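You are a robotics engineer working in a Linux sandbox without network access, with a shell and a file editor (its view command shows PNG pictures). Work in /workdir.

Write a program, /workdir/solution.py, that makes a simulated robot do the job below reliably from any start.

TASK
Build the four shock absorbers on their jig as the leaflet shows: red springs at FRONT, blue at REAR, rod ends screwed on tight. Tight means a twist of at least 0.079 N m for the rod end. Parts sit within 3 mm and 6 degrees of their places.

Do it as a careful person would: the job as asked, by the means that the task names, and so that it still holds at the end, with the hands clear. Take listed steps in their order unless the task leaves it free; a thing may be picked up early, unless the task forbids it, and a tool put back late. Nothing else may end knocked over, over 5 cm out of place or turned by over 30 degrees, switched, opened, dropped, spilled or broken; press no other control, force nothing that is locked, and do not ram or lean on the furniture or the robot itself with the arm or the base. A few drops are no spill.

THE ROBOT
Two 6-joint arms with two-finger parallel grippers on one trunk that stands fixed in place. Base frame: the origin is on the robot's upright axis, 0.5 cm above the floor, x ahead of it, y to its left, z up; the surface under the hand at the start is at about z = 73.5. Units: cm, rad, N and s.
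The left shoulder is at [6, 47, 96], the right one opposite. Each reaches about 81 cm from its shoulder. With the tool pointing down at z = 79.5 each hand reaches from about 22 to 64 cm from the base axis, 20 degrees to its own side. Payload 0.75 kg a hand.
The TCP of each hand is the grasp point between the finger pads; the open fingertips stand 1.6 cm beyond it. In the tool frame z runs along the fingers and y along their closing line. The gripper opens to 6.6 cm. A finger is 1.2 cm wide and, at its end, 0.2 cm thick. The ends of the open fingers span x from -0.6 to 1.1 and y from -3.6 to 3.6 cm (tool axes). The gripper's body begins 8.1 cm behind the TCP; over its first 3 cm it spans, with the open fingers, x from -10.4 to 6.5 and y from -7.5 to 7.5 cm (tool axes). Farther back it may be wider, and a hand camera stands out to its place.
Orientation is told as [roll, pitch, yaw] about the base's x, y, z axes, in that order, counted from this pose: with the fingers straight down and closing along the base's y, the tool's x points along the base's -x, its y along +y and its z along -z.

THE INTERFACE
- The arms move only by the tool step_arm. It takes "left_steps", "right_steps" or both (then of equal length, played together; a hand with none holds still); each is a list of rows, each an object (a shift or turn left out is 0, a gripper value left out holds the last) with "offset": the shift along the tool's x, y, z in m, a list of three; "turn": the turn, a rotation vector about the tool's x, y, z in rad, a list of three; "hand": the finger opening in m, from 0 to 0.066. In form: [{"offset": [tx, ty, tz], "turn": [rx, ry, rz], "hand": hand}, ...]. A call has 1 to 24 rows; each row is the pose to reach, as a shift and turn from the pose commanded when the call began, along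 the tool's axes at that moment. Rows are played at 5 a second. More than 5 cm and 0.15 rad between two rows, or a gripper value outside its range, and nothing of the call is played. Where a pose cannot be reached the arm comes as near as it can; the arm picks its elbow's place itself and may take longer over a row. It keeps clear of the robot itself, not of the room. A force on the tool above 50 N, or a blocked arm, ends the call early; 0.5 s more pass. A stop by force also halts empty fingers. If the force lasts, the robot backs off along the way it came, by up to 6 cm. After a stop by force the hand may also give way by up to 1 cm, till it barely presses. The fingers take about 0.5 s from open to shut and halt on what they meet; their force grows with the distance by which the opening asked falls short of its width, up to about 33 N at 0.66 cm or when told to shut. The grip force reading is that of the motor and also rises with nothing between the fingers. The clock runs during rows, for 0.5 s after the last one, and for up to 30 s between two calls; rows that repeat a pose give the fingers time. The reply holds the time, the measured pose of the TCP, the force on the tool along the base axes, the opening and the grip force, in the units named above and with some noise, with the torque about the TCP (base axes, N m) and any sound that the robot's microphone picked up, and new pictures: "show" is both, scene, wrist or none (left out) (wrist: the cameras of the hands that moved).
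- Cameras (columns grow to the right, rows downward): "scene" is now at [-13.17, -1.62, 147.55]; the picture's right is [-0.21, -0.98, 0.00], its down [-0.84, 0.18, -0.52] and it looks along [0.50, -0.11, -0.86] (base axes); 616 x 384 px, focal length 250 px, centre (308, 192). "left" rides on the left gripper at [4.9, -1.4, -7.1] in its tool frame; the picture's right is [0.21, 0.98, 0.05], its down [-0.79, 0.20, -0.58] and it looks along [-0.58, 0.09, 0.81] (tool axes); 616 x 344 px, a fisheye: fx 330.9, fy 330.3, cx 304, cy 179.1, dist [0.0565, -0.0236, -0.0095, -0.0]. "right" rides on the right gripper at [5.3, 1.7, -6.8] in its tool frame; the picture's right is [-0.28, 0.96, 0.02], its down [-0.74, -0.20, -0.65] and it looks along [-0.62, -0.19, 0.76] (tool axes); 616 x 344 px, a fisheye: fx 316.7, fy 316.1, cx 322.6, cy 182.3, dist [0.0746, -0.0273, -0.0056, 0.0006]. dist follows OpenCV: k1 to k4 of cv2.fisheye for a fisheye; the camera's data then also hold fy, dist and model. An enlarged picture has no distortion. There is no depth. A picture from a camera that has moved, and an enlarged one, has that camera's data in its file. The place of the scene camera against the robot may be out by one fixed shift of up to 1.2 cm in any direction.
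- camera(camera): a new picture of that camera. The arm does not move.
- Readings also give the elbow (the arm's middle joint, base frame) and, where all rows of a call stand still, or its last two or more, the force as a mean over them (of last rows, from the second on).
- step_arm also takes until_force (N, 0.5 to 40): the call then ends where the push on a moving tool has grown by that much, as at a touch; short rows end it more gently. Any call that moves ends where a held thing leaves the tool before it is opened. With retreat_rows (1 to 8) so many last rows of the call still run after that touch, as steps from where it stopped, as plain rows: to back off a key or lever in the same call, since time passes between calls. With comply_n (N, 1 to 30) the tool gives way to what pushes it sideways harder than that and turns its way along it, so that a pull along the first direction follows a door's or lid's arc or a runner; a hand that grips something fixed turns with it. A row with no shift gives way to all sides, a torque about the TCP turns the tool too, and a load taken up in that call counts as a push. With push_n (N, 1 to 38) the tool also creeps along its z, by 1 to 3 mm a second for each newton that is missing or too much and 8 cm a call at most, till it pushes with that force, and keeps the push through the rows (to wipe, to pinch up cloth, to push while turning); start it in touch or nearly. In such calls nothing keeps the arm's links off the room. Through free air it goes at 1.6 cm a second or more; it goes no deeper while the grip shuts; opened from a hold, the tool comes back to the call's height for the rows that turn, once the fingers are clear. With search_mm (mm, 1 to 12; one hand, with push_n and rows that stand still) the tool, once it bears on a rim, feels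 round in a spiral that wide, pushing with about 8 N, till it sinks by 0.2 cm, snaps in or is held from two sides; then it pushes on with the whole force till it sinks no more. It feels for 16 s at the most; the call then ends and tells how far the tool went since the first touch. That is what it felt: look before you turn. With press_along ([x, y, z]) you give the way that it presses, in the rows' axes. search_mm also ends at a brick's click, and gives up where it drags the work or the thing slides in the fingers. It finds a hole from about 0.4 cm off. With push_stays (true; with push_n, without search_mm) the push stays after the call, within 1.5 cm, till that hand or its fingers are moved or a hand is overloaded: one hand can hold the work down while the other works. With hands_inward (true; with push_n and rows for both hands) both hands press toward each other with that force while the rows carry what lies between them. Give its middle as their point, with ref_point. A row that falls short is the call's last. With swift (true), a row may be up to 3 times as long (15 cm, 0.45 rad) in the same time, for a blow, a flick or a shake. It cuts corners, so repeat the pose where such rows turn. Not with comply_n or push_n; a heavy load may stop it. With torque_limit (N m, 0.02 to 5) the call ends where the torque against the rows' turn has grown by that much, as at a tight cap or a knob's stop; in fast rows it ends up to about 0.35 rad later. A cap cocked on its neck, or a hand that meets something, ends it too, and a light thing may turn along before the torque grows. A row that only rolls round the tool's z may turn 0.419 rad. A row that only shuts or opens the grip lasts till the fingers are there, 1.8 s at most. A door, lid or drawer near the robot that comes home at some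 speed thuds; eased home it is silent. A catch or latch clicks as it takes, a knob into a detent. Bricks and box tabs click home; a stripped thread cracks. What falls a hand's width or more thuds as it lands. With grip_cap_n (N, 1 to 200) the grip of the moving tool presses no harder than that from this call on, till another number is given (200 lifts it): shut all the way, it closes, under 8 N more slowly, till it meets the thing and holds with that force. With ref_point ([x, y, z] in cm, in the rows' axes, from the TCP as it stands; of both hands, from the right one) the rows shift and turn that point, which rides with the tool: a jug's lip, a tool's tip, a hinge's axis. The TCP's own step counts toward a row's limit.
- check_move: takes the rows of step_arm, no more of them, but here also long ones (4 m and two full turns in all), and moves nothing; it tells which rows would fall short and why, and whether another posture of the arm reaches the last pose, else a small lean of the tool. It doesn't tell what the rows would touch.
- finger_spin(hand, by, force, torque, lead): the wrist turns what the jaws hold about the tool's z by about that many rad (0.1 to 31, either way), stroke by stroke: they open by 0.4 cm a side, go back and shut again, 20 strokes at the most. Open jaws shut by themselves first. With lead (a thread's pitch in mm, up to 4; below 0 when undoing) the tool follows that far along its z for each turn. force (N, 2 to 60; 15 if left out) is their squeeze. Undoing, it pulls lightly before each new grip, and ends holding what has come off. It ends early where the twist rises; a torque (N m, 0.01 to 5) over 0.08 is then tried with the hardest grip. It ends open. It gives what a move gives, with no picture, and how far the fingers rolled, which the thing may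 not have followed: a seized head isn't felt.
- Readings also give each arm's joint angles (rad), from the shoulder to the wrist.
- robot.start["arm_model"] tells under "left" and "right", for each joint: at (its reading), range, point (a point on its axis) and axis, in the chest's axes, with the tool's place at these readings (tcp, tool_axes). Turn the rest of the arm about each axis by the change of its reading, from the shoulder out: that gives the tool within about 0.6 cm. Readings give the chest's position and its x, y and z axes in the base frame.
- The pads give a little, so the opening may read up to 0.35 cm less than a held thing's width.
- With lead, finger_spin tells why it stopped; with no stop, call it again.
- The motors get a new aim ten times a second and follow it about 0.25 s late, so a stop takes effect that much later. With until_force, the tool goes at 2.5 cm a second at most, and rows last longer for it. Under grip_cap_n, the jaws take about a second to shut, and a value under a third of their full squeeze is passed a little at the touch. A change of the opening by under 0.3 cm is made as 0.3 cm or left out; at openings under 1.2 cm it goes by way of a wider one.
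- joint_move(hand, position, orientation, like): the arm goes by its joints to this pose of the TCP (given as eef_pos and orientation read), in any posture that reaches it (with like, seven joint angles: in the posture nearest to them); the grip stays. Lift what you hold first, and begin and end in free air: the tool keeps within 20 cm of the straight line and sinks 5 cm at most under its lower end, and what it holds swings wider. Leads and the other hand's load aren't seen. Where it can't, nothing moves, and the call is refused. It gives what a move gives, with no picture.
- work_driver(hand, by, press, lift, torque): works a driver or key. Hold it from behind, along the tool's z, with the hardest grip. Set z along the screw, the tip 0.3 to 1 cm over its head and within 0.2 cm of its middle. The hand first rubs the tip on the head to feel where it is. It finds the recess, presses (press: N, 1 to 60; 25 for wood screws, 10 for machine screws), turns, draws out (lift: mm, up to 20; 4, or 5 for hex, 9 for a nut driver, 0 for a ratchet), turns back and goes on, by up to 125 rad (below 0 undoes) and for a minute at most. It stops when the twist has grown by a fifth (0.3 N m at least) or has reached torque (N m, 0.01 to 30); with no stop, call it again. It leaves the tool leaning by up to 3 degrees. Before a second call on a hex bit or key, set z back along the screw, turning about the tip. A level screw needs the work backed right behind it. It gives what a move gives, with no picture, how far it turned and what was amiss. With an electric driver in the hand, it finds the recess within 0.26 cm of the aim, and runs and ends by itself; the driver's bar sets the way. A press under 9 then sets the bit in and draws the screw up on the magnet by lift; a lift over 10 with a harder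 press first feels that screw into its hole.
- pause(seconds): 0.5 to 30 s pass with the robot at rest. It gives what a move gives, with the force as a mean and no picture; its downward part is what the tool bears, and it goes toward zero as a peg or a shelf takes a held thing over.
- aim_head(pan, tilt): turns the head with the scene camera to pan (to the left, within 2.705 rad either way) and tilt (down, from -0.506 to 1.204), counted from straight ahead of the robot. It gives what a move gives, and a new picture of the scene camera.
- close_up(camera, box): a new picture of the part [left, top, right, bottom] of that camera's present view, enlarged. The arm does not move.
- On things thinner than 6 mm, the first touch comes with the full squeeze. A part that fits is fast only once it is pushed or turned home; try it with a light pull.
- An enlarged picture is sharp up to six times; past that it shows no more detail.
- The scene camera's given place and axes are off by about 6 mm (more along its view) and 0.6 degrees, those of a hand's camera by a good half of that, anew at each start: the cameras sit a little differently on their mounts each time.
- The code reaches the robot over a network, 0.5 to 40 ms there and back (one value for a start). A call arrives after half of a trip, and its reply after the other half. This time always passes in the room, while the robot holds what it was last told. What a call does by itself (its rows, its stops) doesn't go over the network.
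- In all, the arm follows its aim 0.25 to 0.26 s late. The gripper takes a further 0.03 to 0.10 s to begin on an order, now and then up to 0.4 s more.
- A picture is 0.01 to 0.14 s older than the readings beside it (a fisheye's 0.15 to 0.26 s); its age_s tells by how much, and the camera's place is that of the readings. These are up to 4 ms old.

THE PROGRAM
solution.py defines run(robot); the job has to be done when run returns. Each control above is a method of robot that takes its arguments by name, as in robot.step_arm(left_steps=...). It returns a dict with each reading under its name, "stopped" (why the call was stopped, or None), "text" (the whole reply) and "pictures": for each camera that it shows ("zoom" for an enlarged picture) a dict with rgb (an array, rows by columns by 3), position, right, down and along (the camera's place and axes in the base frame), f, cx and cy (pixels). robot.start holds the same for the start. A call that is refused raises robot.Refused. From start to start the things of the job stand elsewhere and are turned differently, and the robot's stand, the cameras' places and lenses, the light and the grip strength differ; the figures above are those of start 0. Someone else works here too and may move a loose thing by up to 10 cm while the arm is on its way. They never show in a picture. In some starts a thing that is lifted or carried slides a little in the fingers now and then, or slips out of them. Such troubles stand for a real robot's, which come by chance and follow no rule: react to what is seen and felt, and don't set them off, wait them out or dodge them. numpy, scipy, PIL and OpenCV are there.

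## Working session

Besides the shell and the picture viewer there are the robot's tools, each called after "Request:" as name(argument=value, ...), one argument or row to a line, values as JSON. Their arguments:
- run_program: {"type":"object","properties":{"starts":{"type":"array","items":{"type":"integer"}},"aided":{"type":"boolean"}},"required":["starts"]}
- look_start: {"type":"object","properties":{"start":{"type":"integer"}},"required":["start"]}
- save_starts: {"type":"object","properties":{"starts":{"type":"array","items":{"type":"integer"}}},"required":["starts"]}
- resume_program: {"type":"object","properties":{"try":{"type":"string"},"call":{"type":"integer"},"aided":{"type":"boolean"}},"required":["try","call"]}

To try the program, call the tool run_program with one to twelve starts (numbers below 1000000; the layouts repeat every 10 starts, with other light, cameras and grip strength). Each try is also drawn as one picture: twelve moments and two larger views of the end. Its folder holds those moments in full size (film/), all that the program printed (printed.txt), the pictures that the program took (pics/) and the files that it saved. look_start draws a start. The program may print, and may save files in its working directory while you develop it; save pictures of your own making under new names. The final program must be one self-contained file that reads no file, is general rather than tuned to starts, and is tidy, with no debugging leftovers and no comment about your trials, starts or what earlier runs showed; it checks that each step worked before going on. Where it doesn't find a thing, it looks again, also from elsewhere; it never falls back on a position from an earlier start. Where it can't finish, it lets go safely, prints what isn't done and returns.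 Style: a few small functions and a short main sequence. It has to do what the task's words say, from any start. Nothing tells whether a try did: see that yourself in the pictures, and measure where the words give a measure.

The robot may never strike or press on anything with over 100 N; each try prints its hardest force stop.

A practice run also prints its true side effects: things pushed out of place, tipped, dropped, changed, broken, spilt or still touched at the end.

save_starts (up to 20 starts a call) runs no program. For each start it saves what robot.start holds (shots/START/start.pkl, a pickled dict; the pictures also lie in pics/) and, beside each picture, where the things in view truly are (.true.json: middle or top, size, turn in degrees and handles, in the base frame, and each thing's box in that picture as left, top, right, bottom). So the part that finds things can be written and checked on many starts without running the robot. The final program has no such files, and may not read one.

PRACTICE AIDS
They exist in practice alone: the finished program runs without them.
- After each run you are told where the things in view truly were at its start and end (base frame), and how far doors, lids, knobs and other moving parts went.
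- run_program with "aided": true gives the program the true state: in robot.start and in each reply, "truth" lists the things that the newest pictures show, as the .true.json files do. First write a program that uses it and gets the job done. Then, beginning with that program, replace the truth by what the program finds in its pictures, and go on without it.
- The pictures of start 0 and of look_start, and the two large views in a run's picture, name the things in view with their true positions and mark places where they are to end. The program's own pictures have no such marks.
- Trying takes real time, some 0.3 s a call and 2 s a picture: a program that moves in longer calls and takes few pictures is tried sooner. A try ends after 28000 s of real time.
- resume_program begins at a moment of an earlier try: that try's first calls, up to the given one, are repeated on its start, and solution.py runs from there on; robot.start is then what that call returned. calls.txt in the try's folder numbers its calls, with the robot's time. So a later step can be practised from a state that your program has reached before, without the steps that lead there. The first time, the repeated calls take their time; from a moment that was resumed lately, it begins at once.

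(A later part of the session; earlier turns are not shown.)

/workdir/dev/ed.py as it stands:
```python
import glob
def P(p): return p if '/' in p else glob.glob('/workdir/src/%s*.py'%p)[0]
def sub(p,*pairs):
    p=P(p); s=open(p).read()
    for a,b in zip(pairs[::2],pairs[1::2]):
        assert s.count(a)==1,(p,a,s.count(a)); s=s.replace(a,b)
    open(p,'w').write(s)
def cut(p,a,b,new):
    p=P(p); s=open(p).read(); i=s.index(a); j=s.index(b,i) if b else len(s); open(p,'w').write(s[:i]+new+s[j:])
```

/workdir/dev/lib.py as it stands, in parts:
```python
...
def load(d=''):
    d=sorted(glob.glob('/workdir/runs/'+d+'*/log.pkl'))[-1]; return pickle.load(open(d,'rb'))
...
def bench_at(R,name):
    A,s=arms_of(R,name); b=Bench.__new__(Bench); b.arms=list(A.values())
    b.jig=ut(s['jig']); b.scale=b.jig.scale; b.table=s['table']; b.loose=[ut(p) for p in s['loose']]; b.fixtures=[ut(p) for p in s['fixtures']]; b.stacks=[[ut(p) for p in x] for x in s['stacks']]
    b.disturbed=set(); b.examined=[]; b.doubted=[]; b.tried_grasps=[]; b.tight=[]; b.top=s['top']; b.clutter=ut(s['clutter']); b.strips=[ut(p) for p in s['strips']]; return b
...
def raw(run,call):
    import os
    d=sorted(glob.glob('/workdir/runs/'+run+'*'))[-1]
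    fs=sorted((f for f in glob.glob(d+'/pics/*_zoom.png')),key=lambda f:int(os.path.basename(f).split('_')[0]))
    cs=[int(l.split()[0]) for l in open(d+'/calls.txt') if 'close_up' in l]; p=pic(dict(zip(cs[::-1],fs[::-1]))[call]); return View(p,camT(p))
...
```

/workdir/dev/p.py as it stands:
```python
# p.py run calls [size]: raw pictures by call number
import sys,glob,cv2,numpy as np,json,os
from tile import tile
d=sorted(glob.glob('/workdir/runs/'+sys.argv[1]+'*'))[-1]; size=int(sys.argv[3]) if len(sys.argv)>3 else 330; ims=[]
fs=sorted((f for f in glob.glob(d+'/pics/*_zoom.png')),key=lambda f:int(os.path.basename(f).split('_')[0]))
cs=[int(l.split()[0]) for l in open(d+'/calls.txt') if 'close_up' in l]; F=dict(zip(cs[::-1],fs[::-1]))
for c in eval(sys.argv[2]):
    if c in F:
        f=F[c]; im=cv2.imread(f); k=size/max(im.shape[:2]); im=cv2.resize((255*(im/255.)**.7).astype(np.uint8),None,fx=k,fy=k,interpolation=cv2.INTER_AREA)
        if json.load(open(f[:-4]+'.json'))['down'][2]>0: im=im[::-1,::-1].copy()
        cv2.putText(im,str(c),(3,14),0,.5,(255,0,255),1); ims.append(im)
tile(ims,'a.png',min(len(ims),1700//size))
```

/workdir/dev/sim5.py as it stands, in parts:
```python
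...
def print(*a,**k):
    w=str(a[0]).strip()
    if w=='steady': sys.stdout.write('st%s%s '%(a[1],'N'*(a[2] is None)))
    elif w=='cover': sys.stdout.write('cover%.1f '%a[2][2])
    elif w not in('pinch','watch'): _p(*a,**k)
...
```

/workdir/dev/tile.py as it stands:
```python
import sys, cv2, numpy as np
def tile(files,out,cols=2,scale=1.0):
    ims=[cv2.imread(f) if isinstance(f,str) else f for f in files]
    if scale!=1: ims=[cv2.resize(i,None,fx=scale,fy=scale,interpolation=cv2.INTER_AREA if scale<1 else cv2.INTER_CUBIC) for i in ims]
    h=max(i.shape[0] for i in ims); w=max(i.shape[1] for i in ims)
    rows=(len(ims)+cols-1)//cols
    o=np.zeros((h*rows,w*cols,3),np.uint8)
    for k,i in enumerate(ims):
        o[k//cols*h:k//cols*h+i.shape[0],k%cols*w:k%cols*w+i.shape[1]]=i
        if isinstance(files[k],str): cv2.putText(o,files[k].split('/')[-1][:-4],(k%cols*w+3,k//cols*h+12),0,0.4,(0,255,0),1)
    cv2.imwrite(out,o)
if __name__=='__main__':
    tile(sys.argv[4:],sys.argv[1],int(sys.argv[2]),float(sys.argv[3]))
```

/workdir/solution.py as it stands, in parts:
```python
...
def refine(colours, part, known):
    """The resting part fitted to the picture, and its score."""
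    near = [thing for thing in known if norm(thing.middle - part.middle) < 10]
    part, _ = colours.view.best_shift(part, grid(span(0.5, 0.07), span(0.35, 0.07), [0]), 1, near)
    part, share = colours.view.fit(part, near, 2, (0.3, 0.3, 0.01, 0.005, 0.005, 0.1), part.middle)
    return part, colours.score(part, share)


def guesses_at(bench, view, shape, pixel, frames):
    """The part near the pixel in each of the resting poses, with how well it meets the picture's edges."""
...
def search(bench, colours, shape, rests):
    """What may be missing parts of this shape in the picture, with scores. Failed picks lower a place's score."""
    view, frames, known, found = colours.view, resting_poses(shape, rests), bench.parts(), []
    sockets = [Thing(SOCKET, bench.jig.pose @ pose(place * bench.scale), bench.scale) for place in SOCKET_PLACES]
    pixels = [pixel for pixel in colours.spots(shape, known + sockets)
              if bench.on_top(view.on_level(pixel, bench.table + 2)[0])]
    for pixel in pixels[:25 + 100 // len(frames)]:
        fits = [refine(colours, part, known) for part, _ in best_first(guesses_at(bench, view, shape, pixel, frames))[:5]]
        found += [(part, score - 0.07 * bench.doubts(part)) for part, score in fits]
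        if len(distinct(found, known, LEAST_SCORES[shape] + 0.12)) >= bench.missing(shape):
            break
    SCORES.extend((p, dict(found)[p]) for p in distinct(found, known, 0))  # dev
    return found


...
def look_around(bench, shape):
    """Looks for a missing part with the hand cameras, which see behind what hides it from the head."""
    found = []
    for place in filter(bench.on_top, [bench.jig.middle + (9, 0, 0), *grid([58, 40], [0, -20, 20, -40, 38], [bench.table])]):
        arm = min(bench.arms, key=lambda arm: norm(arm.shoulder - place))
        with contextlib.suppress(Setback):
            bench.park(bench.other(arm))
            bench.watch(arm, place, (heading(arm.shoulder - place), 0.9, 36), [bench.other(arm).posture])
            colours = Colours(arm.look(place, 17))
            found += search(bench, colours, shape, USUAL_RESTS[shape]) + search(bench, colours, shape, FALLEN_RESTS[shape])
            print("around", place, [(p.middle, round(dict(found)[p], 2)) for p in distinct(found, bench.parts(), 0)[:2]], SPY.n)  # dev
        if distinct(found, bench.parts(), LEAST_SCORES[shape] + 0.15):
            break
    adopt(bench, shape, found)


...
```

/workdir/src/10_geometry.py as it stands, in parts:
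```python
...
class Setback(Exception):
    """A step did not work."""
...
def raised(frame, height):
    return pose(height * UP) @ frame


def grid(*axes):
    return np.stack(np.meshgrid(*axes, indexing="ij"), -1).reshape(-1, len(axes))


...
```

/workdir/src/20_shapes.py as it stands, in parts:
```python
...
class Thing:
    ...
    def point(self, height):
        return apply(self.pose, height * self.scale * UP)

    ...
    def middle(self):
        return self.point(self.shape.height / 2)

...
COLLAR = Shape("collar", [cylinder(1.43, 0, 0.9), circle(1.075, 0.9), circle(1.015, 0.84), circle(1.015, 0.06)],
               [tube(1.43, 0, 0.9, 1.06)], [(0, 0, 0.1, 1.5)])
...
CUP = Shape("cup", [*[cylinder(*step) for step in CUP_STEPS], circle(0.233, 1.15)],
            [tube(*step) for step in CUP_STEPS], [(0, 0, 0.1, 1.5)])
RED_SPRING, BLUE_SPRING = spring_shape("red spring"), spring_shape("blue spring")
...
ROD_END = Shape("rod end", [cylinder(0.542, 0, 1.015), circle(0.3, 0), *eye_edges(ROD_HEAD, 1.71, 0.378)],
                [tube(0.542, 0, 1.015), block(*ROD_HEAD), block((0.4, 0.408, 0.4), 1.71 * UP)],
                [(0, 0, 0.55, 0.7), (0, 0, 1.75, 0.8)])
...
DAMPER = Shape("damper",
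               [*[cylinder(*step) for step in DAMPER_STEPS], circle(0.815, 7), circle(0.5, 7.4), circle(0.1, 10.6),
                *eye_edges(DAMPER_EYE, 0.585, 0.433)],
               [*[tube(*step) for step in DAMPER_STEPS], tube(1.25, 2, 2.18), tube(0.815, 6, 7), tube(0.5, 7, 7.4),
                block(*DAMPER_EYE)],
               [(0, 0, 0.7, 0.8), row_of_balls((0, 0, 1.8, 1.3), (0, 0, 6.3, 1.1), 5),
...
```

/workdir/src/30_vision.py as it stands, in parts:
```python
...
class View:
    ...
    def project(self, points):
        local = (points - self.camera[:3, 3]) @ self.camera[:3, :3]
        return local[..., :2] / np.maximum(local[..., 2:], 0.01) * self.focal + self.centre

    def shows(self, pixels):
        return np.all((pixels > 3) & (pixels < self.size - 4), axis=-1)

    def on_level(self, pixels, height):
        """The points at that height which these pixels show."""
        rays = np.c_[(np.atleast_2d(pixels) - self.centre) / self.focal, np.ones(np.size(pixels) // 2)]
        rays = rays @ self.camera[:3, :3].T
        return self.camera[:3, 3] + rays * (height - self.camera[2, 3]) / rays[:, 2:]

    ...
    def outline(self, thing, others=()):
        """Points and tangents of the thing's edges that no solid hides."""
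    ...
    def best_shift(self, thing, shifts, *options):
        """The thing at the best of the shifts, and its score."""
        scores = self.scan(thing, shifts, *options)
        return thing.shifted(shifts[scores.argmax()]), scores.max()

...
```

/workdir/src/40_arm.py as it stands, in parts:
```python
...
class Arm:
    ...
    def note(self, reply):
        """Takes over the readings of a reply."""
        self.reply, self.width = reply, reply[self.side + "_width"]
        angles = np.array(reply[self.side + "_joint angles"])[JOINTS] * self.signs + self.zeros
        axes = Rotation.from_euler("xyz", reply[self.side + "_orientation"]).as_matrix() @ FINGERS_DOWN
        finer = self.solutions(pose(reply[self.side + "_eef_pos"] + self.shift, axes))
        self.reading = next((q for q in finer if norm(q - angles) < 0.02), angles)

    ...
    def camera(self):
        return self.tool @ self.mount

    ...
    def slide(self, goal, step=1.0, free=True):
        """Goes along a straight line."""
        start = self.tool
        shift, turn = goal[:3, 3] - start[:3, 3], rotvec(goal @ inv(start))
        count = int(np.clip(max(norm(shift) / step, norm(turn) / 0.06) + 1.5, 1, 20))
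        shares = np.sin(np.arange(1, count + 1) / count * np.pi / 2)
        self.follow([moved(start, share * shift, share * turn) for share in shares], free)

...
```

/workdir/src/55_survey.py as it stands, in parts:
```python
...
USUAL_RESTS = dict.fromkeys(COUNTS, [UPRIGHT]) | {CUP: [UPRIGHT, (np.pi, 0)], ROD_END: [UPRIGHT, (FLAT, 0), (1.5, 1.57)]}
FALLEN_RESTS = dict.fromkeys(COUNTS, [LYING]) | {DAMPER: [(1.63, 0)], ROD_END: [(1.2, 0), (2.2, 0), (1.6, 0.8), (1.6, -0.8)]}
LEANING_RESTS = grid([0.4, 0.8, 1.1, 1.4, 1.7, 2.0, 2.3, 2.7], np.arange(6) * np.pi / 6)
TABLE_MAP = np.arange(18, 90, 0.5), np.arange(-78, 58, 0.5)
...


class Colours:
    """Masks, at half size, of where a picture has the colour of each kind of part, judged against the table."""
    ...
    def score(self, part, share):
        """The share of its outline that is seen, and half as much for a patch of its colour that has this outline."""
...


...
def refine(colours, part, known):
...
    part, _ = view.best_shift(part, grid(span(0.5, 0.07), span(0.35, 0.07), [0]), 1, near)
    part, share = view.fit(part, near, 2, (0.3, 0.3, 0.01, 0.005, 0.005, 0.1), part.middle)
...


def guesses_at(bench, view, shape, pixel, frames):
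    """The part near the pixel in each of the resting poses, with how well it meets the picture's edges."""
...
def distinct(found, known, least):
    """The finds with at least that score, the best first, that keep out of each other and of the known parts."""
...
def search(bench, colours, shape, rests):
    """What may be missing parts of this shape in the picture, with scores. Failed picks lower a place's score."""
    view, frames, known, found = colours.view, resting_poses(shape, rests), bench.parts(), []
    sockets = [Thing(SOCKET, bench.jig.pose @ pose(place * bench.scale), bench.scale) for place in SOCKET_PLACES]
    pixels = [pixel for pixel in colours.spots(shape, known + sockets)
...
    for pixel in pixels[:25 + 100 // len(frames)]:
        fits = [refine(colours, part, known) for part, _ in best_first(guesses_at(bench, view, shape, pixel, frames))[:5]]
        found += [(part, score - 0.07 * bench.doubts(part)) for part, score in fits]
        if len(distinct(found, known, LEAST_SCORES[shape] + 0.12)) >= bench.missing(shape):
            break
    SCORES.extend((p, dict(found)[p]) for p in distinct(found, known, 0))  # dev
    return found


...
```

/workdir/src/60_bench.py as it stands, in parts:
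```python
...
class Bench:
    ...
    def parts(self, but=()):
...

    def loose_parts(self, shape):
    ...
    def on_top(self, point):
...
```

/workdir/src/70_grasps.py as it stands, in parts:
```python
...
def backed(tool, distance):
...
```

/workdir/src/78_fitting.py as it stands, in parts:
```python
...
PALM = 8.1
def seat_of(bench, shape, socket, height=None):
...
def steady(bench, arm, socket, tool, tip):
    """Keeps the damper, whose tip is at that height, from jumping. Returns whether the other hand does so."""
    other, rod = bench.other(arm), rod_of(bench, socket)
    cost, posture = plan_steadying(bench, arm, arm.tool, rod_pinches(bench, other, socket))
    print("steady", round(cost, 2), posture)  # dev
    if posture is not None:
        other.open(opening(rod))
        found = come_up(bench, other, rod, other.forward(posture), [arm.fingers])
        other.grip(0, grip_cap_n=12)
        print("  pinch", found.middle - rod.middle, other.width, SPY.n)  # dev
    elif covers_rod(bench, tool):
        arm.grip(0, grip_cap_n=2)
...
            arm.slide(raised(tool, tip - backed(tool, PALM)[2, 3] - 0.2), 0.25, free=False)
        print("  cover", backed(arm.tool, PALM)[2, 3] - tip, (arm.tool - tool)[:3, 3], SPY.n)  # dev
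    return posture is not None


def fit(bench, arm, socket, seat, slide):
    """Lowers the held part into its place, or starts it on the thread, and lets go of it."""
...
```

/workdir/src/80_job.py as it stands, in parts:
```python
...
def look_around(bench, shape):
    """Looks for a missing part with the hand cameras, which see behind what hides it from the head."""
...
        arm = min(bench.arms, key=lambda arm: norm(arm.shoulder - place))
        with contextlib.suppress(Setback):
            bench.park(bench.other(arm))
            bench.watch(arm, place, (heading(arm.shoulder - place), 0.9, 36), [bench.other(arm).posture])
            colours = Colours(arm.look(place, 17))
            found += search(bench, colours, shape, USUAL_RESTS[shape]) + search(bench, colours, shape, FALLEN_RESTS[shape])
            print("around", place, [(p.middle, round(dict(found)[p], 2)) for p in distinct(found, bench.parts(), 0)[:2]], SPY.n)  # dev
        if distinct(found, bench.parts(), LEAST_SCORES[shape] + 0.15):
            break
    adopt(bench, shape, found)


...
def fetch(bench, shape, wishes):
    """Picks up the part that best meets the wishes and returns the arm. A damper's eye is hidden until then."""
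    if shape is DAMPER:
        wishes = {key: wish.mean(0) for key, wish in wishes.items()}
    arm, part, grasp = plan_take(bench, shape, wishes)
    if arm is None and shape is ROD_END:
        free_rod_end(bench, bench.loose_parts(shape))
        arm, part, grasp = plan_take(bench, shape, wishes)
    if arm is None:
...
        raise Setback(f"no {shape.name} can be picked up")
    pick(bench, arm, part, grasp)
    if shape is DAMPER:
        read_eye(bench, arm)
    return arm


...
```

View /workdir/dev/a.png

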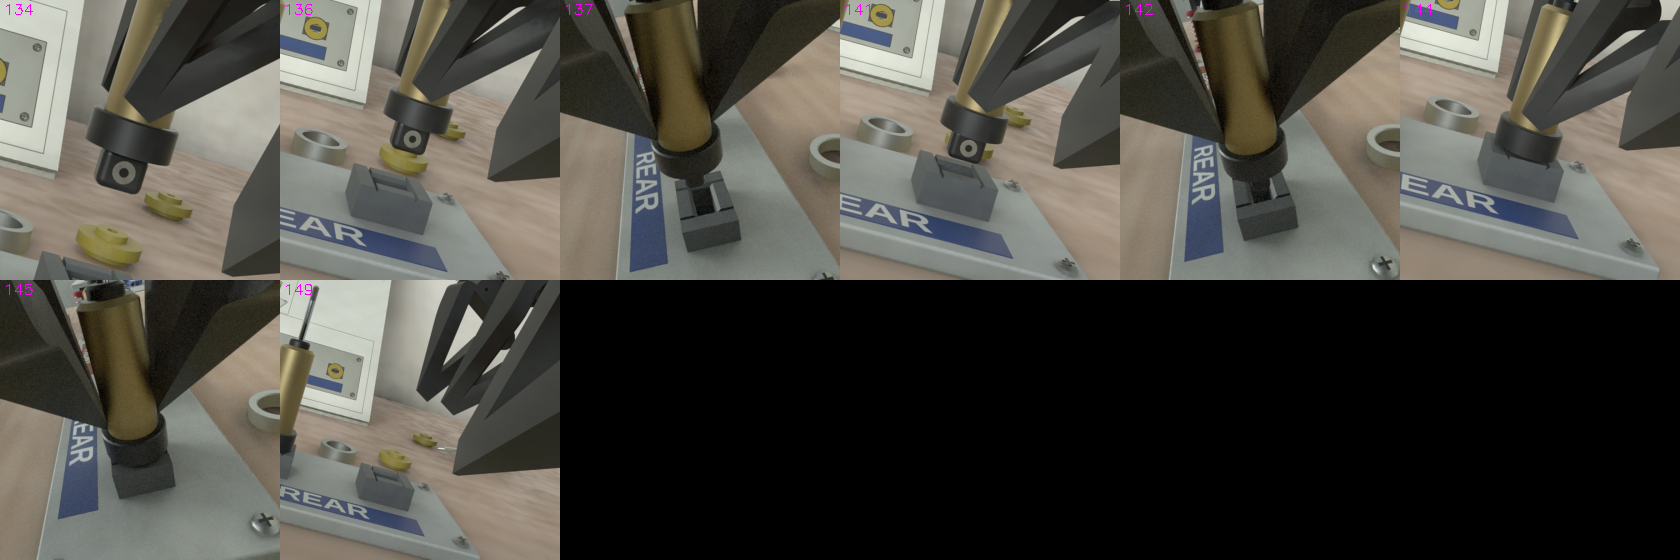

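```bash
cd /workdir/dev; export OMP_NUM_THREADS=1 OPENBLAS_NUM_THREADS=1
python3 - <<'EOF'
from ed import *
sub('78','''        arm.slide(raised(tool, tip - backed(tool, PALM)[2, 3] - 0.2), 0.25, free=False)
''','''        with contextlib.suppress(Setback):  # the move ends if the fingers slip from the collar onto the damper
            arm.slide(raised(tool, tip - backed(tool, PALM)[2, 3] - 0.2), 0.25, free=False)
''')
sub('55','''    return part, colours.score(part, share)


def guesses_at''','''    shown, whole = (view.shows(view.project(view.outline(part, others)[0])) for others in (near, ()))
    return part, colours.score(part, share * min(1, 0.3 + shown.sum() / len(whole)))


def guesses_at''',
'''    near = [thing for thing in known if norm(thing.middle - part.middle) < 10]
    part, _ = colours.view.best_shift(''','''    view, near = colours.view, [thing for thing in known if norm(thing.middle - part.middle) < 10]
    part, _ = view.best_shift(''',
'part, share = colours.view.fit(part, near','part, share = view.fit(part, near',
'''    """The resting part fitted to the picture, and its score."""''','''    """The resting part fitted to the picture, and its score, which is lower if little of it is in view."""''',
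'''              if bench.on_top(view.on_level(pixel, bench.table + 2)[0])]''',
'''              if any(map(bench.on_top, view.on_level(pixel, bench.table + 2) + [(0, 0, 0), (BEHIND_DECK, 0, 0)]))]''',
'''np.arange(-78, 58, 0.5)
''','''np.arange(-78, 58, 0.5)
BEHIND_DECK = 7  # the robot's own deck hides so much of the table's near side from the head
''')
sub('80','''    found = []
    for place in filter(bench.on_top, [bench.jig.middle + (9, 0, 0), *grid([58, 40], [0, -20, 20, -40, 38], [bench.table])]):
''','''    found, last_seen = [], [part.point(0) for part in bench.doubted if part.shape is shape][-2:]
    for place in *last_seen, bench.jig.middle + (9, 0, 0), *grid([60, 43, 26], [0, -20, 20, -45, 38], [bench.table]):
''',
'''    if arm is None:
        raise Setback(f"no {shape.name} can''','''    if arm is None:
        bench.doubted += bench.loose_parts(shape)
        raise Setback(f"no {shape.name} can''')
EOF
cat > t14.py <<'EOF'
from lib import *
for run,name,calls,shapes in (('052_start65','collar 3 try 1',[487,493,525,572,584,648],[COLLAR]),('052_start67','damper 0 try 0',[406,411,416,424,428,432,440],[COLLAR,CUP,DAMPER,ROD_END])):
    R,_=load(run) if run.endswith('65') else load('053_start67'); 
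    for shape in shapes:
      for c in calls:
        b=bench_at(R,name if run.endswith('65') else 'collar 3 try 0')
        if not run.endswith('65'):
            b.loose=[p for p in b.loose if p.shape is not DAMPER]; b.stacks=[[seat_of(b,s,j) for s in (DAMPER,COLLAR)[:n]] for j,n in enumerate((0,2,2,1))]
        b.loose=[p for p in b.loose if p.shape is not shape]; col=Colours(raw(run,c)); 
        a=b.arms[int(col.view.camera[1,3]<-12)] 
        print(run,shape.name,c,end=' '); 
        if run.endswith('65'):
            _,C=load(run); r=[x for x in C if x[0]<c][-1][3]; a=min(b.arms,key=lambda a:norm(r[a.side+'_eef_pos']-col.view.camera[:3,3])); a.note(r); col.view.camera[:]=a.camera
        else: print('skip'); continue
        col=Colours(col.view); f=search(b,col,shape,USUAL_RESTS[shape])+search(b,col,shape,FALLEN_RESTS[shape])
        print([(p.middle.round(1).tolist(),round(float(dict(f)[p]),2)) for p in distinct(f,b.parts(),0)[:3]])
    break
R,C=load('052_start65')
for shape in CUP,ROD_END,BLUE_SPRING:
  for c in (498,506,513,517,525):
    b=bench_at(R,'collar 3 try 1'); T=[p.middle for p in b.loose_parts(shape)]; b.loose=[p for p in b.loose if p.shape is not shape]; v=raw('052_start65',c)
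    r=[x for x in C if x[0]<c][-1][3]; a=min(b.arms,key=lambda a:norm(r[a.side+'_eef_pos']-v.camera[:3,3])); a.note(r); v.camera[:]=a.camera
    col=Colours(v); f=search(b,col,shape,USUAL_RESTS[shape])
    print(shape.name,c,[(round(float(norm(T-p.middle,axis=1).min()),1),round(float(dict(f)[p]),2)) for p in distinct(f,b.parts(),0)[:5]])
EOF
timeout 400 python3 t14.py; python3 p.py 052_start65 '[493,517,525]' 500
```

```text
052_start65 collar 487 [([53.2, 0.2, 75.8], 0.81), ([52.8, -8.0, 75.8], 0.77), ([53.2, -3.9, 75.8], 0.74)]
052_start65 collar 493 [([52.5, 9.7, 75.8], 0.88), ([75.7, 11.2, 75.2], 0.85), ([52.2, -4.1, 75.8], 0.78)]
052_start65 collar 525 [([60.9, -63.9, 75.2], 0.9), ([70.3, -16.3, 75.2], 0.75), ([57.8, -60.8, 75.2], 0.75)]
052_start65 collar 572 [([74.3, -2.1, 75.2], 0.85), ([53.6, -4.7, 75.8], 0.83), ([46.3, -10.2, 75.8], 0.73)]
052_start65 collar 584 [([61.3, -64.0, 75.2], 0.88), ([63.8, -65.1, 75.2], 0.77), ([71.1, -15.7, 75.2], 0.76)]
052_start65 collar 648 [([62.0, -64.2, 75.2], 0.86), ([57.8, -60.7, 75.2], 0.83), ([77.1, -65.3, 75.2], 0.82)]
cup 498 [(0.1, 1.27), (13.6, 0.5), (13.7, 0.35)]
cup 506 [(0.2, 1.32), (0.2, 1.29), (14.0, 0.24)]
cup 513 [(0.4, 1.05), (0.4, 1.04), (32.3, 0.76), (12.5, 0.6), (27.6, 0.59)]
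cup 517 [(0.2, 1.31), (25.2, 0.54), (14.3, 0.52), (15.0, 0.43), (15.0, 0.37)]
cup 525 [(0.2, 1.35), (0.3, 1.2), (0.3, 1.19), (15.2, 0.46), (15.1, 0.45)]
rod end 498 [(0.1, 1.26), (0.1, 1.25), (16.3, 0.76), (18.3, 0.65), (20.7, 0.62)]
rod end 506 [(0.2, 1.3), (0.2, 1.27), (1.0, 0.85), (0.9, 0.69), (40.9, 0.69)]
rod end 513 [(0.5, 1.08), (0.4, 1.07), (0.4, 1.02), (17.2, 0.85), (28.4, 0.73)]
rod end 517 [(0.2, 1.3), (0.2, 1.23), (8.8, 0.57), (7.7, 0.56), (10.9, 0.53)]
rod end 525 [(0.3, 1.31), (0.3, 1.21), (0.3, 1.18), (2.2, 0.75), (19.8, 0.67)]
blue spring 498 [(18.0, 0.45), (23.5, 0.22)]
blue spring 506 []
blue spring 513 [(0.3, 1.02), (17.2, 0.46), (13.1, 0.3)]
blue spring 517 [(17.5, 0.46), (22.3, 0.33)]
blue spring 525 []
```

View /workdir/dev/a.png

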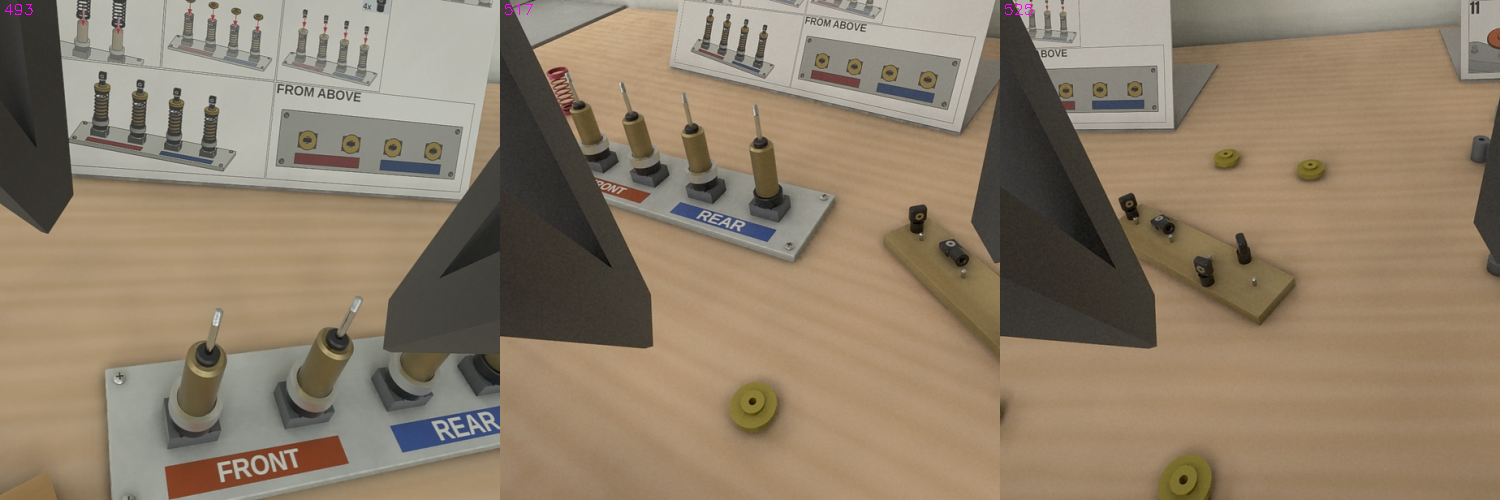

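```bash
cd /workdir; ls; wc -l src/*.py; cat mk.sh; cat dev/m5.py; ls runs | tail -20
```

```text
bak_028
bak_035
bak_046
dev
log.txt
mk.sh
pics
runs
shots
solution.py
src
start0
   107 src/10_geometry.py
   187 src/20_shapes.py
   168 src/30_vision.py
   238 src/40_arm.py
   117 src/50_calibration.py
   180 src/55_survey.py
   134 src/60_bench.py
   117 src/70_grasps.py
   305 src/75_handling.py
   361 src/78_fitting.py
   279 src/80_job.py
  2193 total
#!/bin/sh
cd /workdir && cat src/[0-8]*.py dev/spy.py "$@" > solution.py
LIMIT=3500; IDLE=200
def main(robot):
    job(robot); print('! done')
051_start61
052_start62
052_start63
052_start64
052_start65
052_start66
052_start67
052_start68
052_start69
052_start70
052_start71
053_start11
053_start12
053_start17
053_start47
053_start52
053_start57
053_start61
053_start67
053_start7
```

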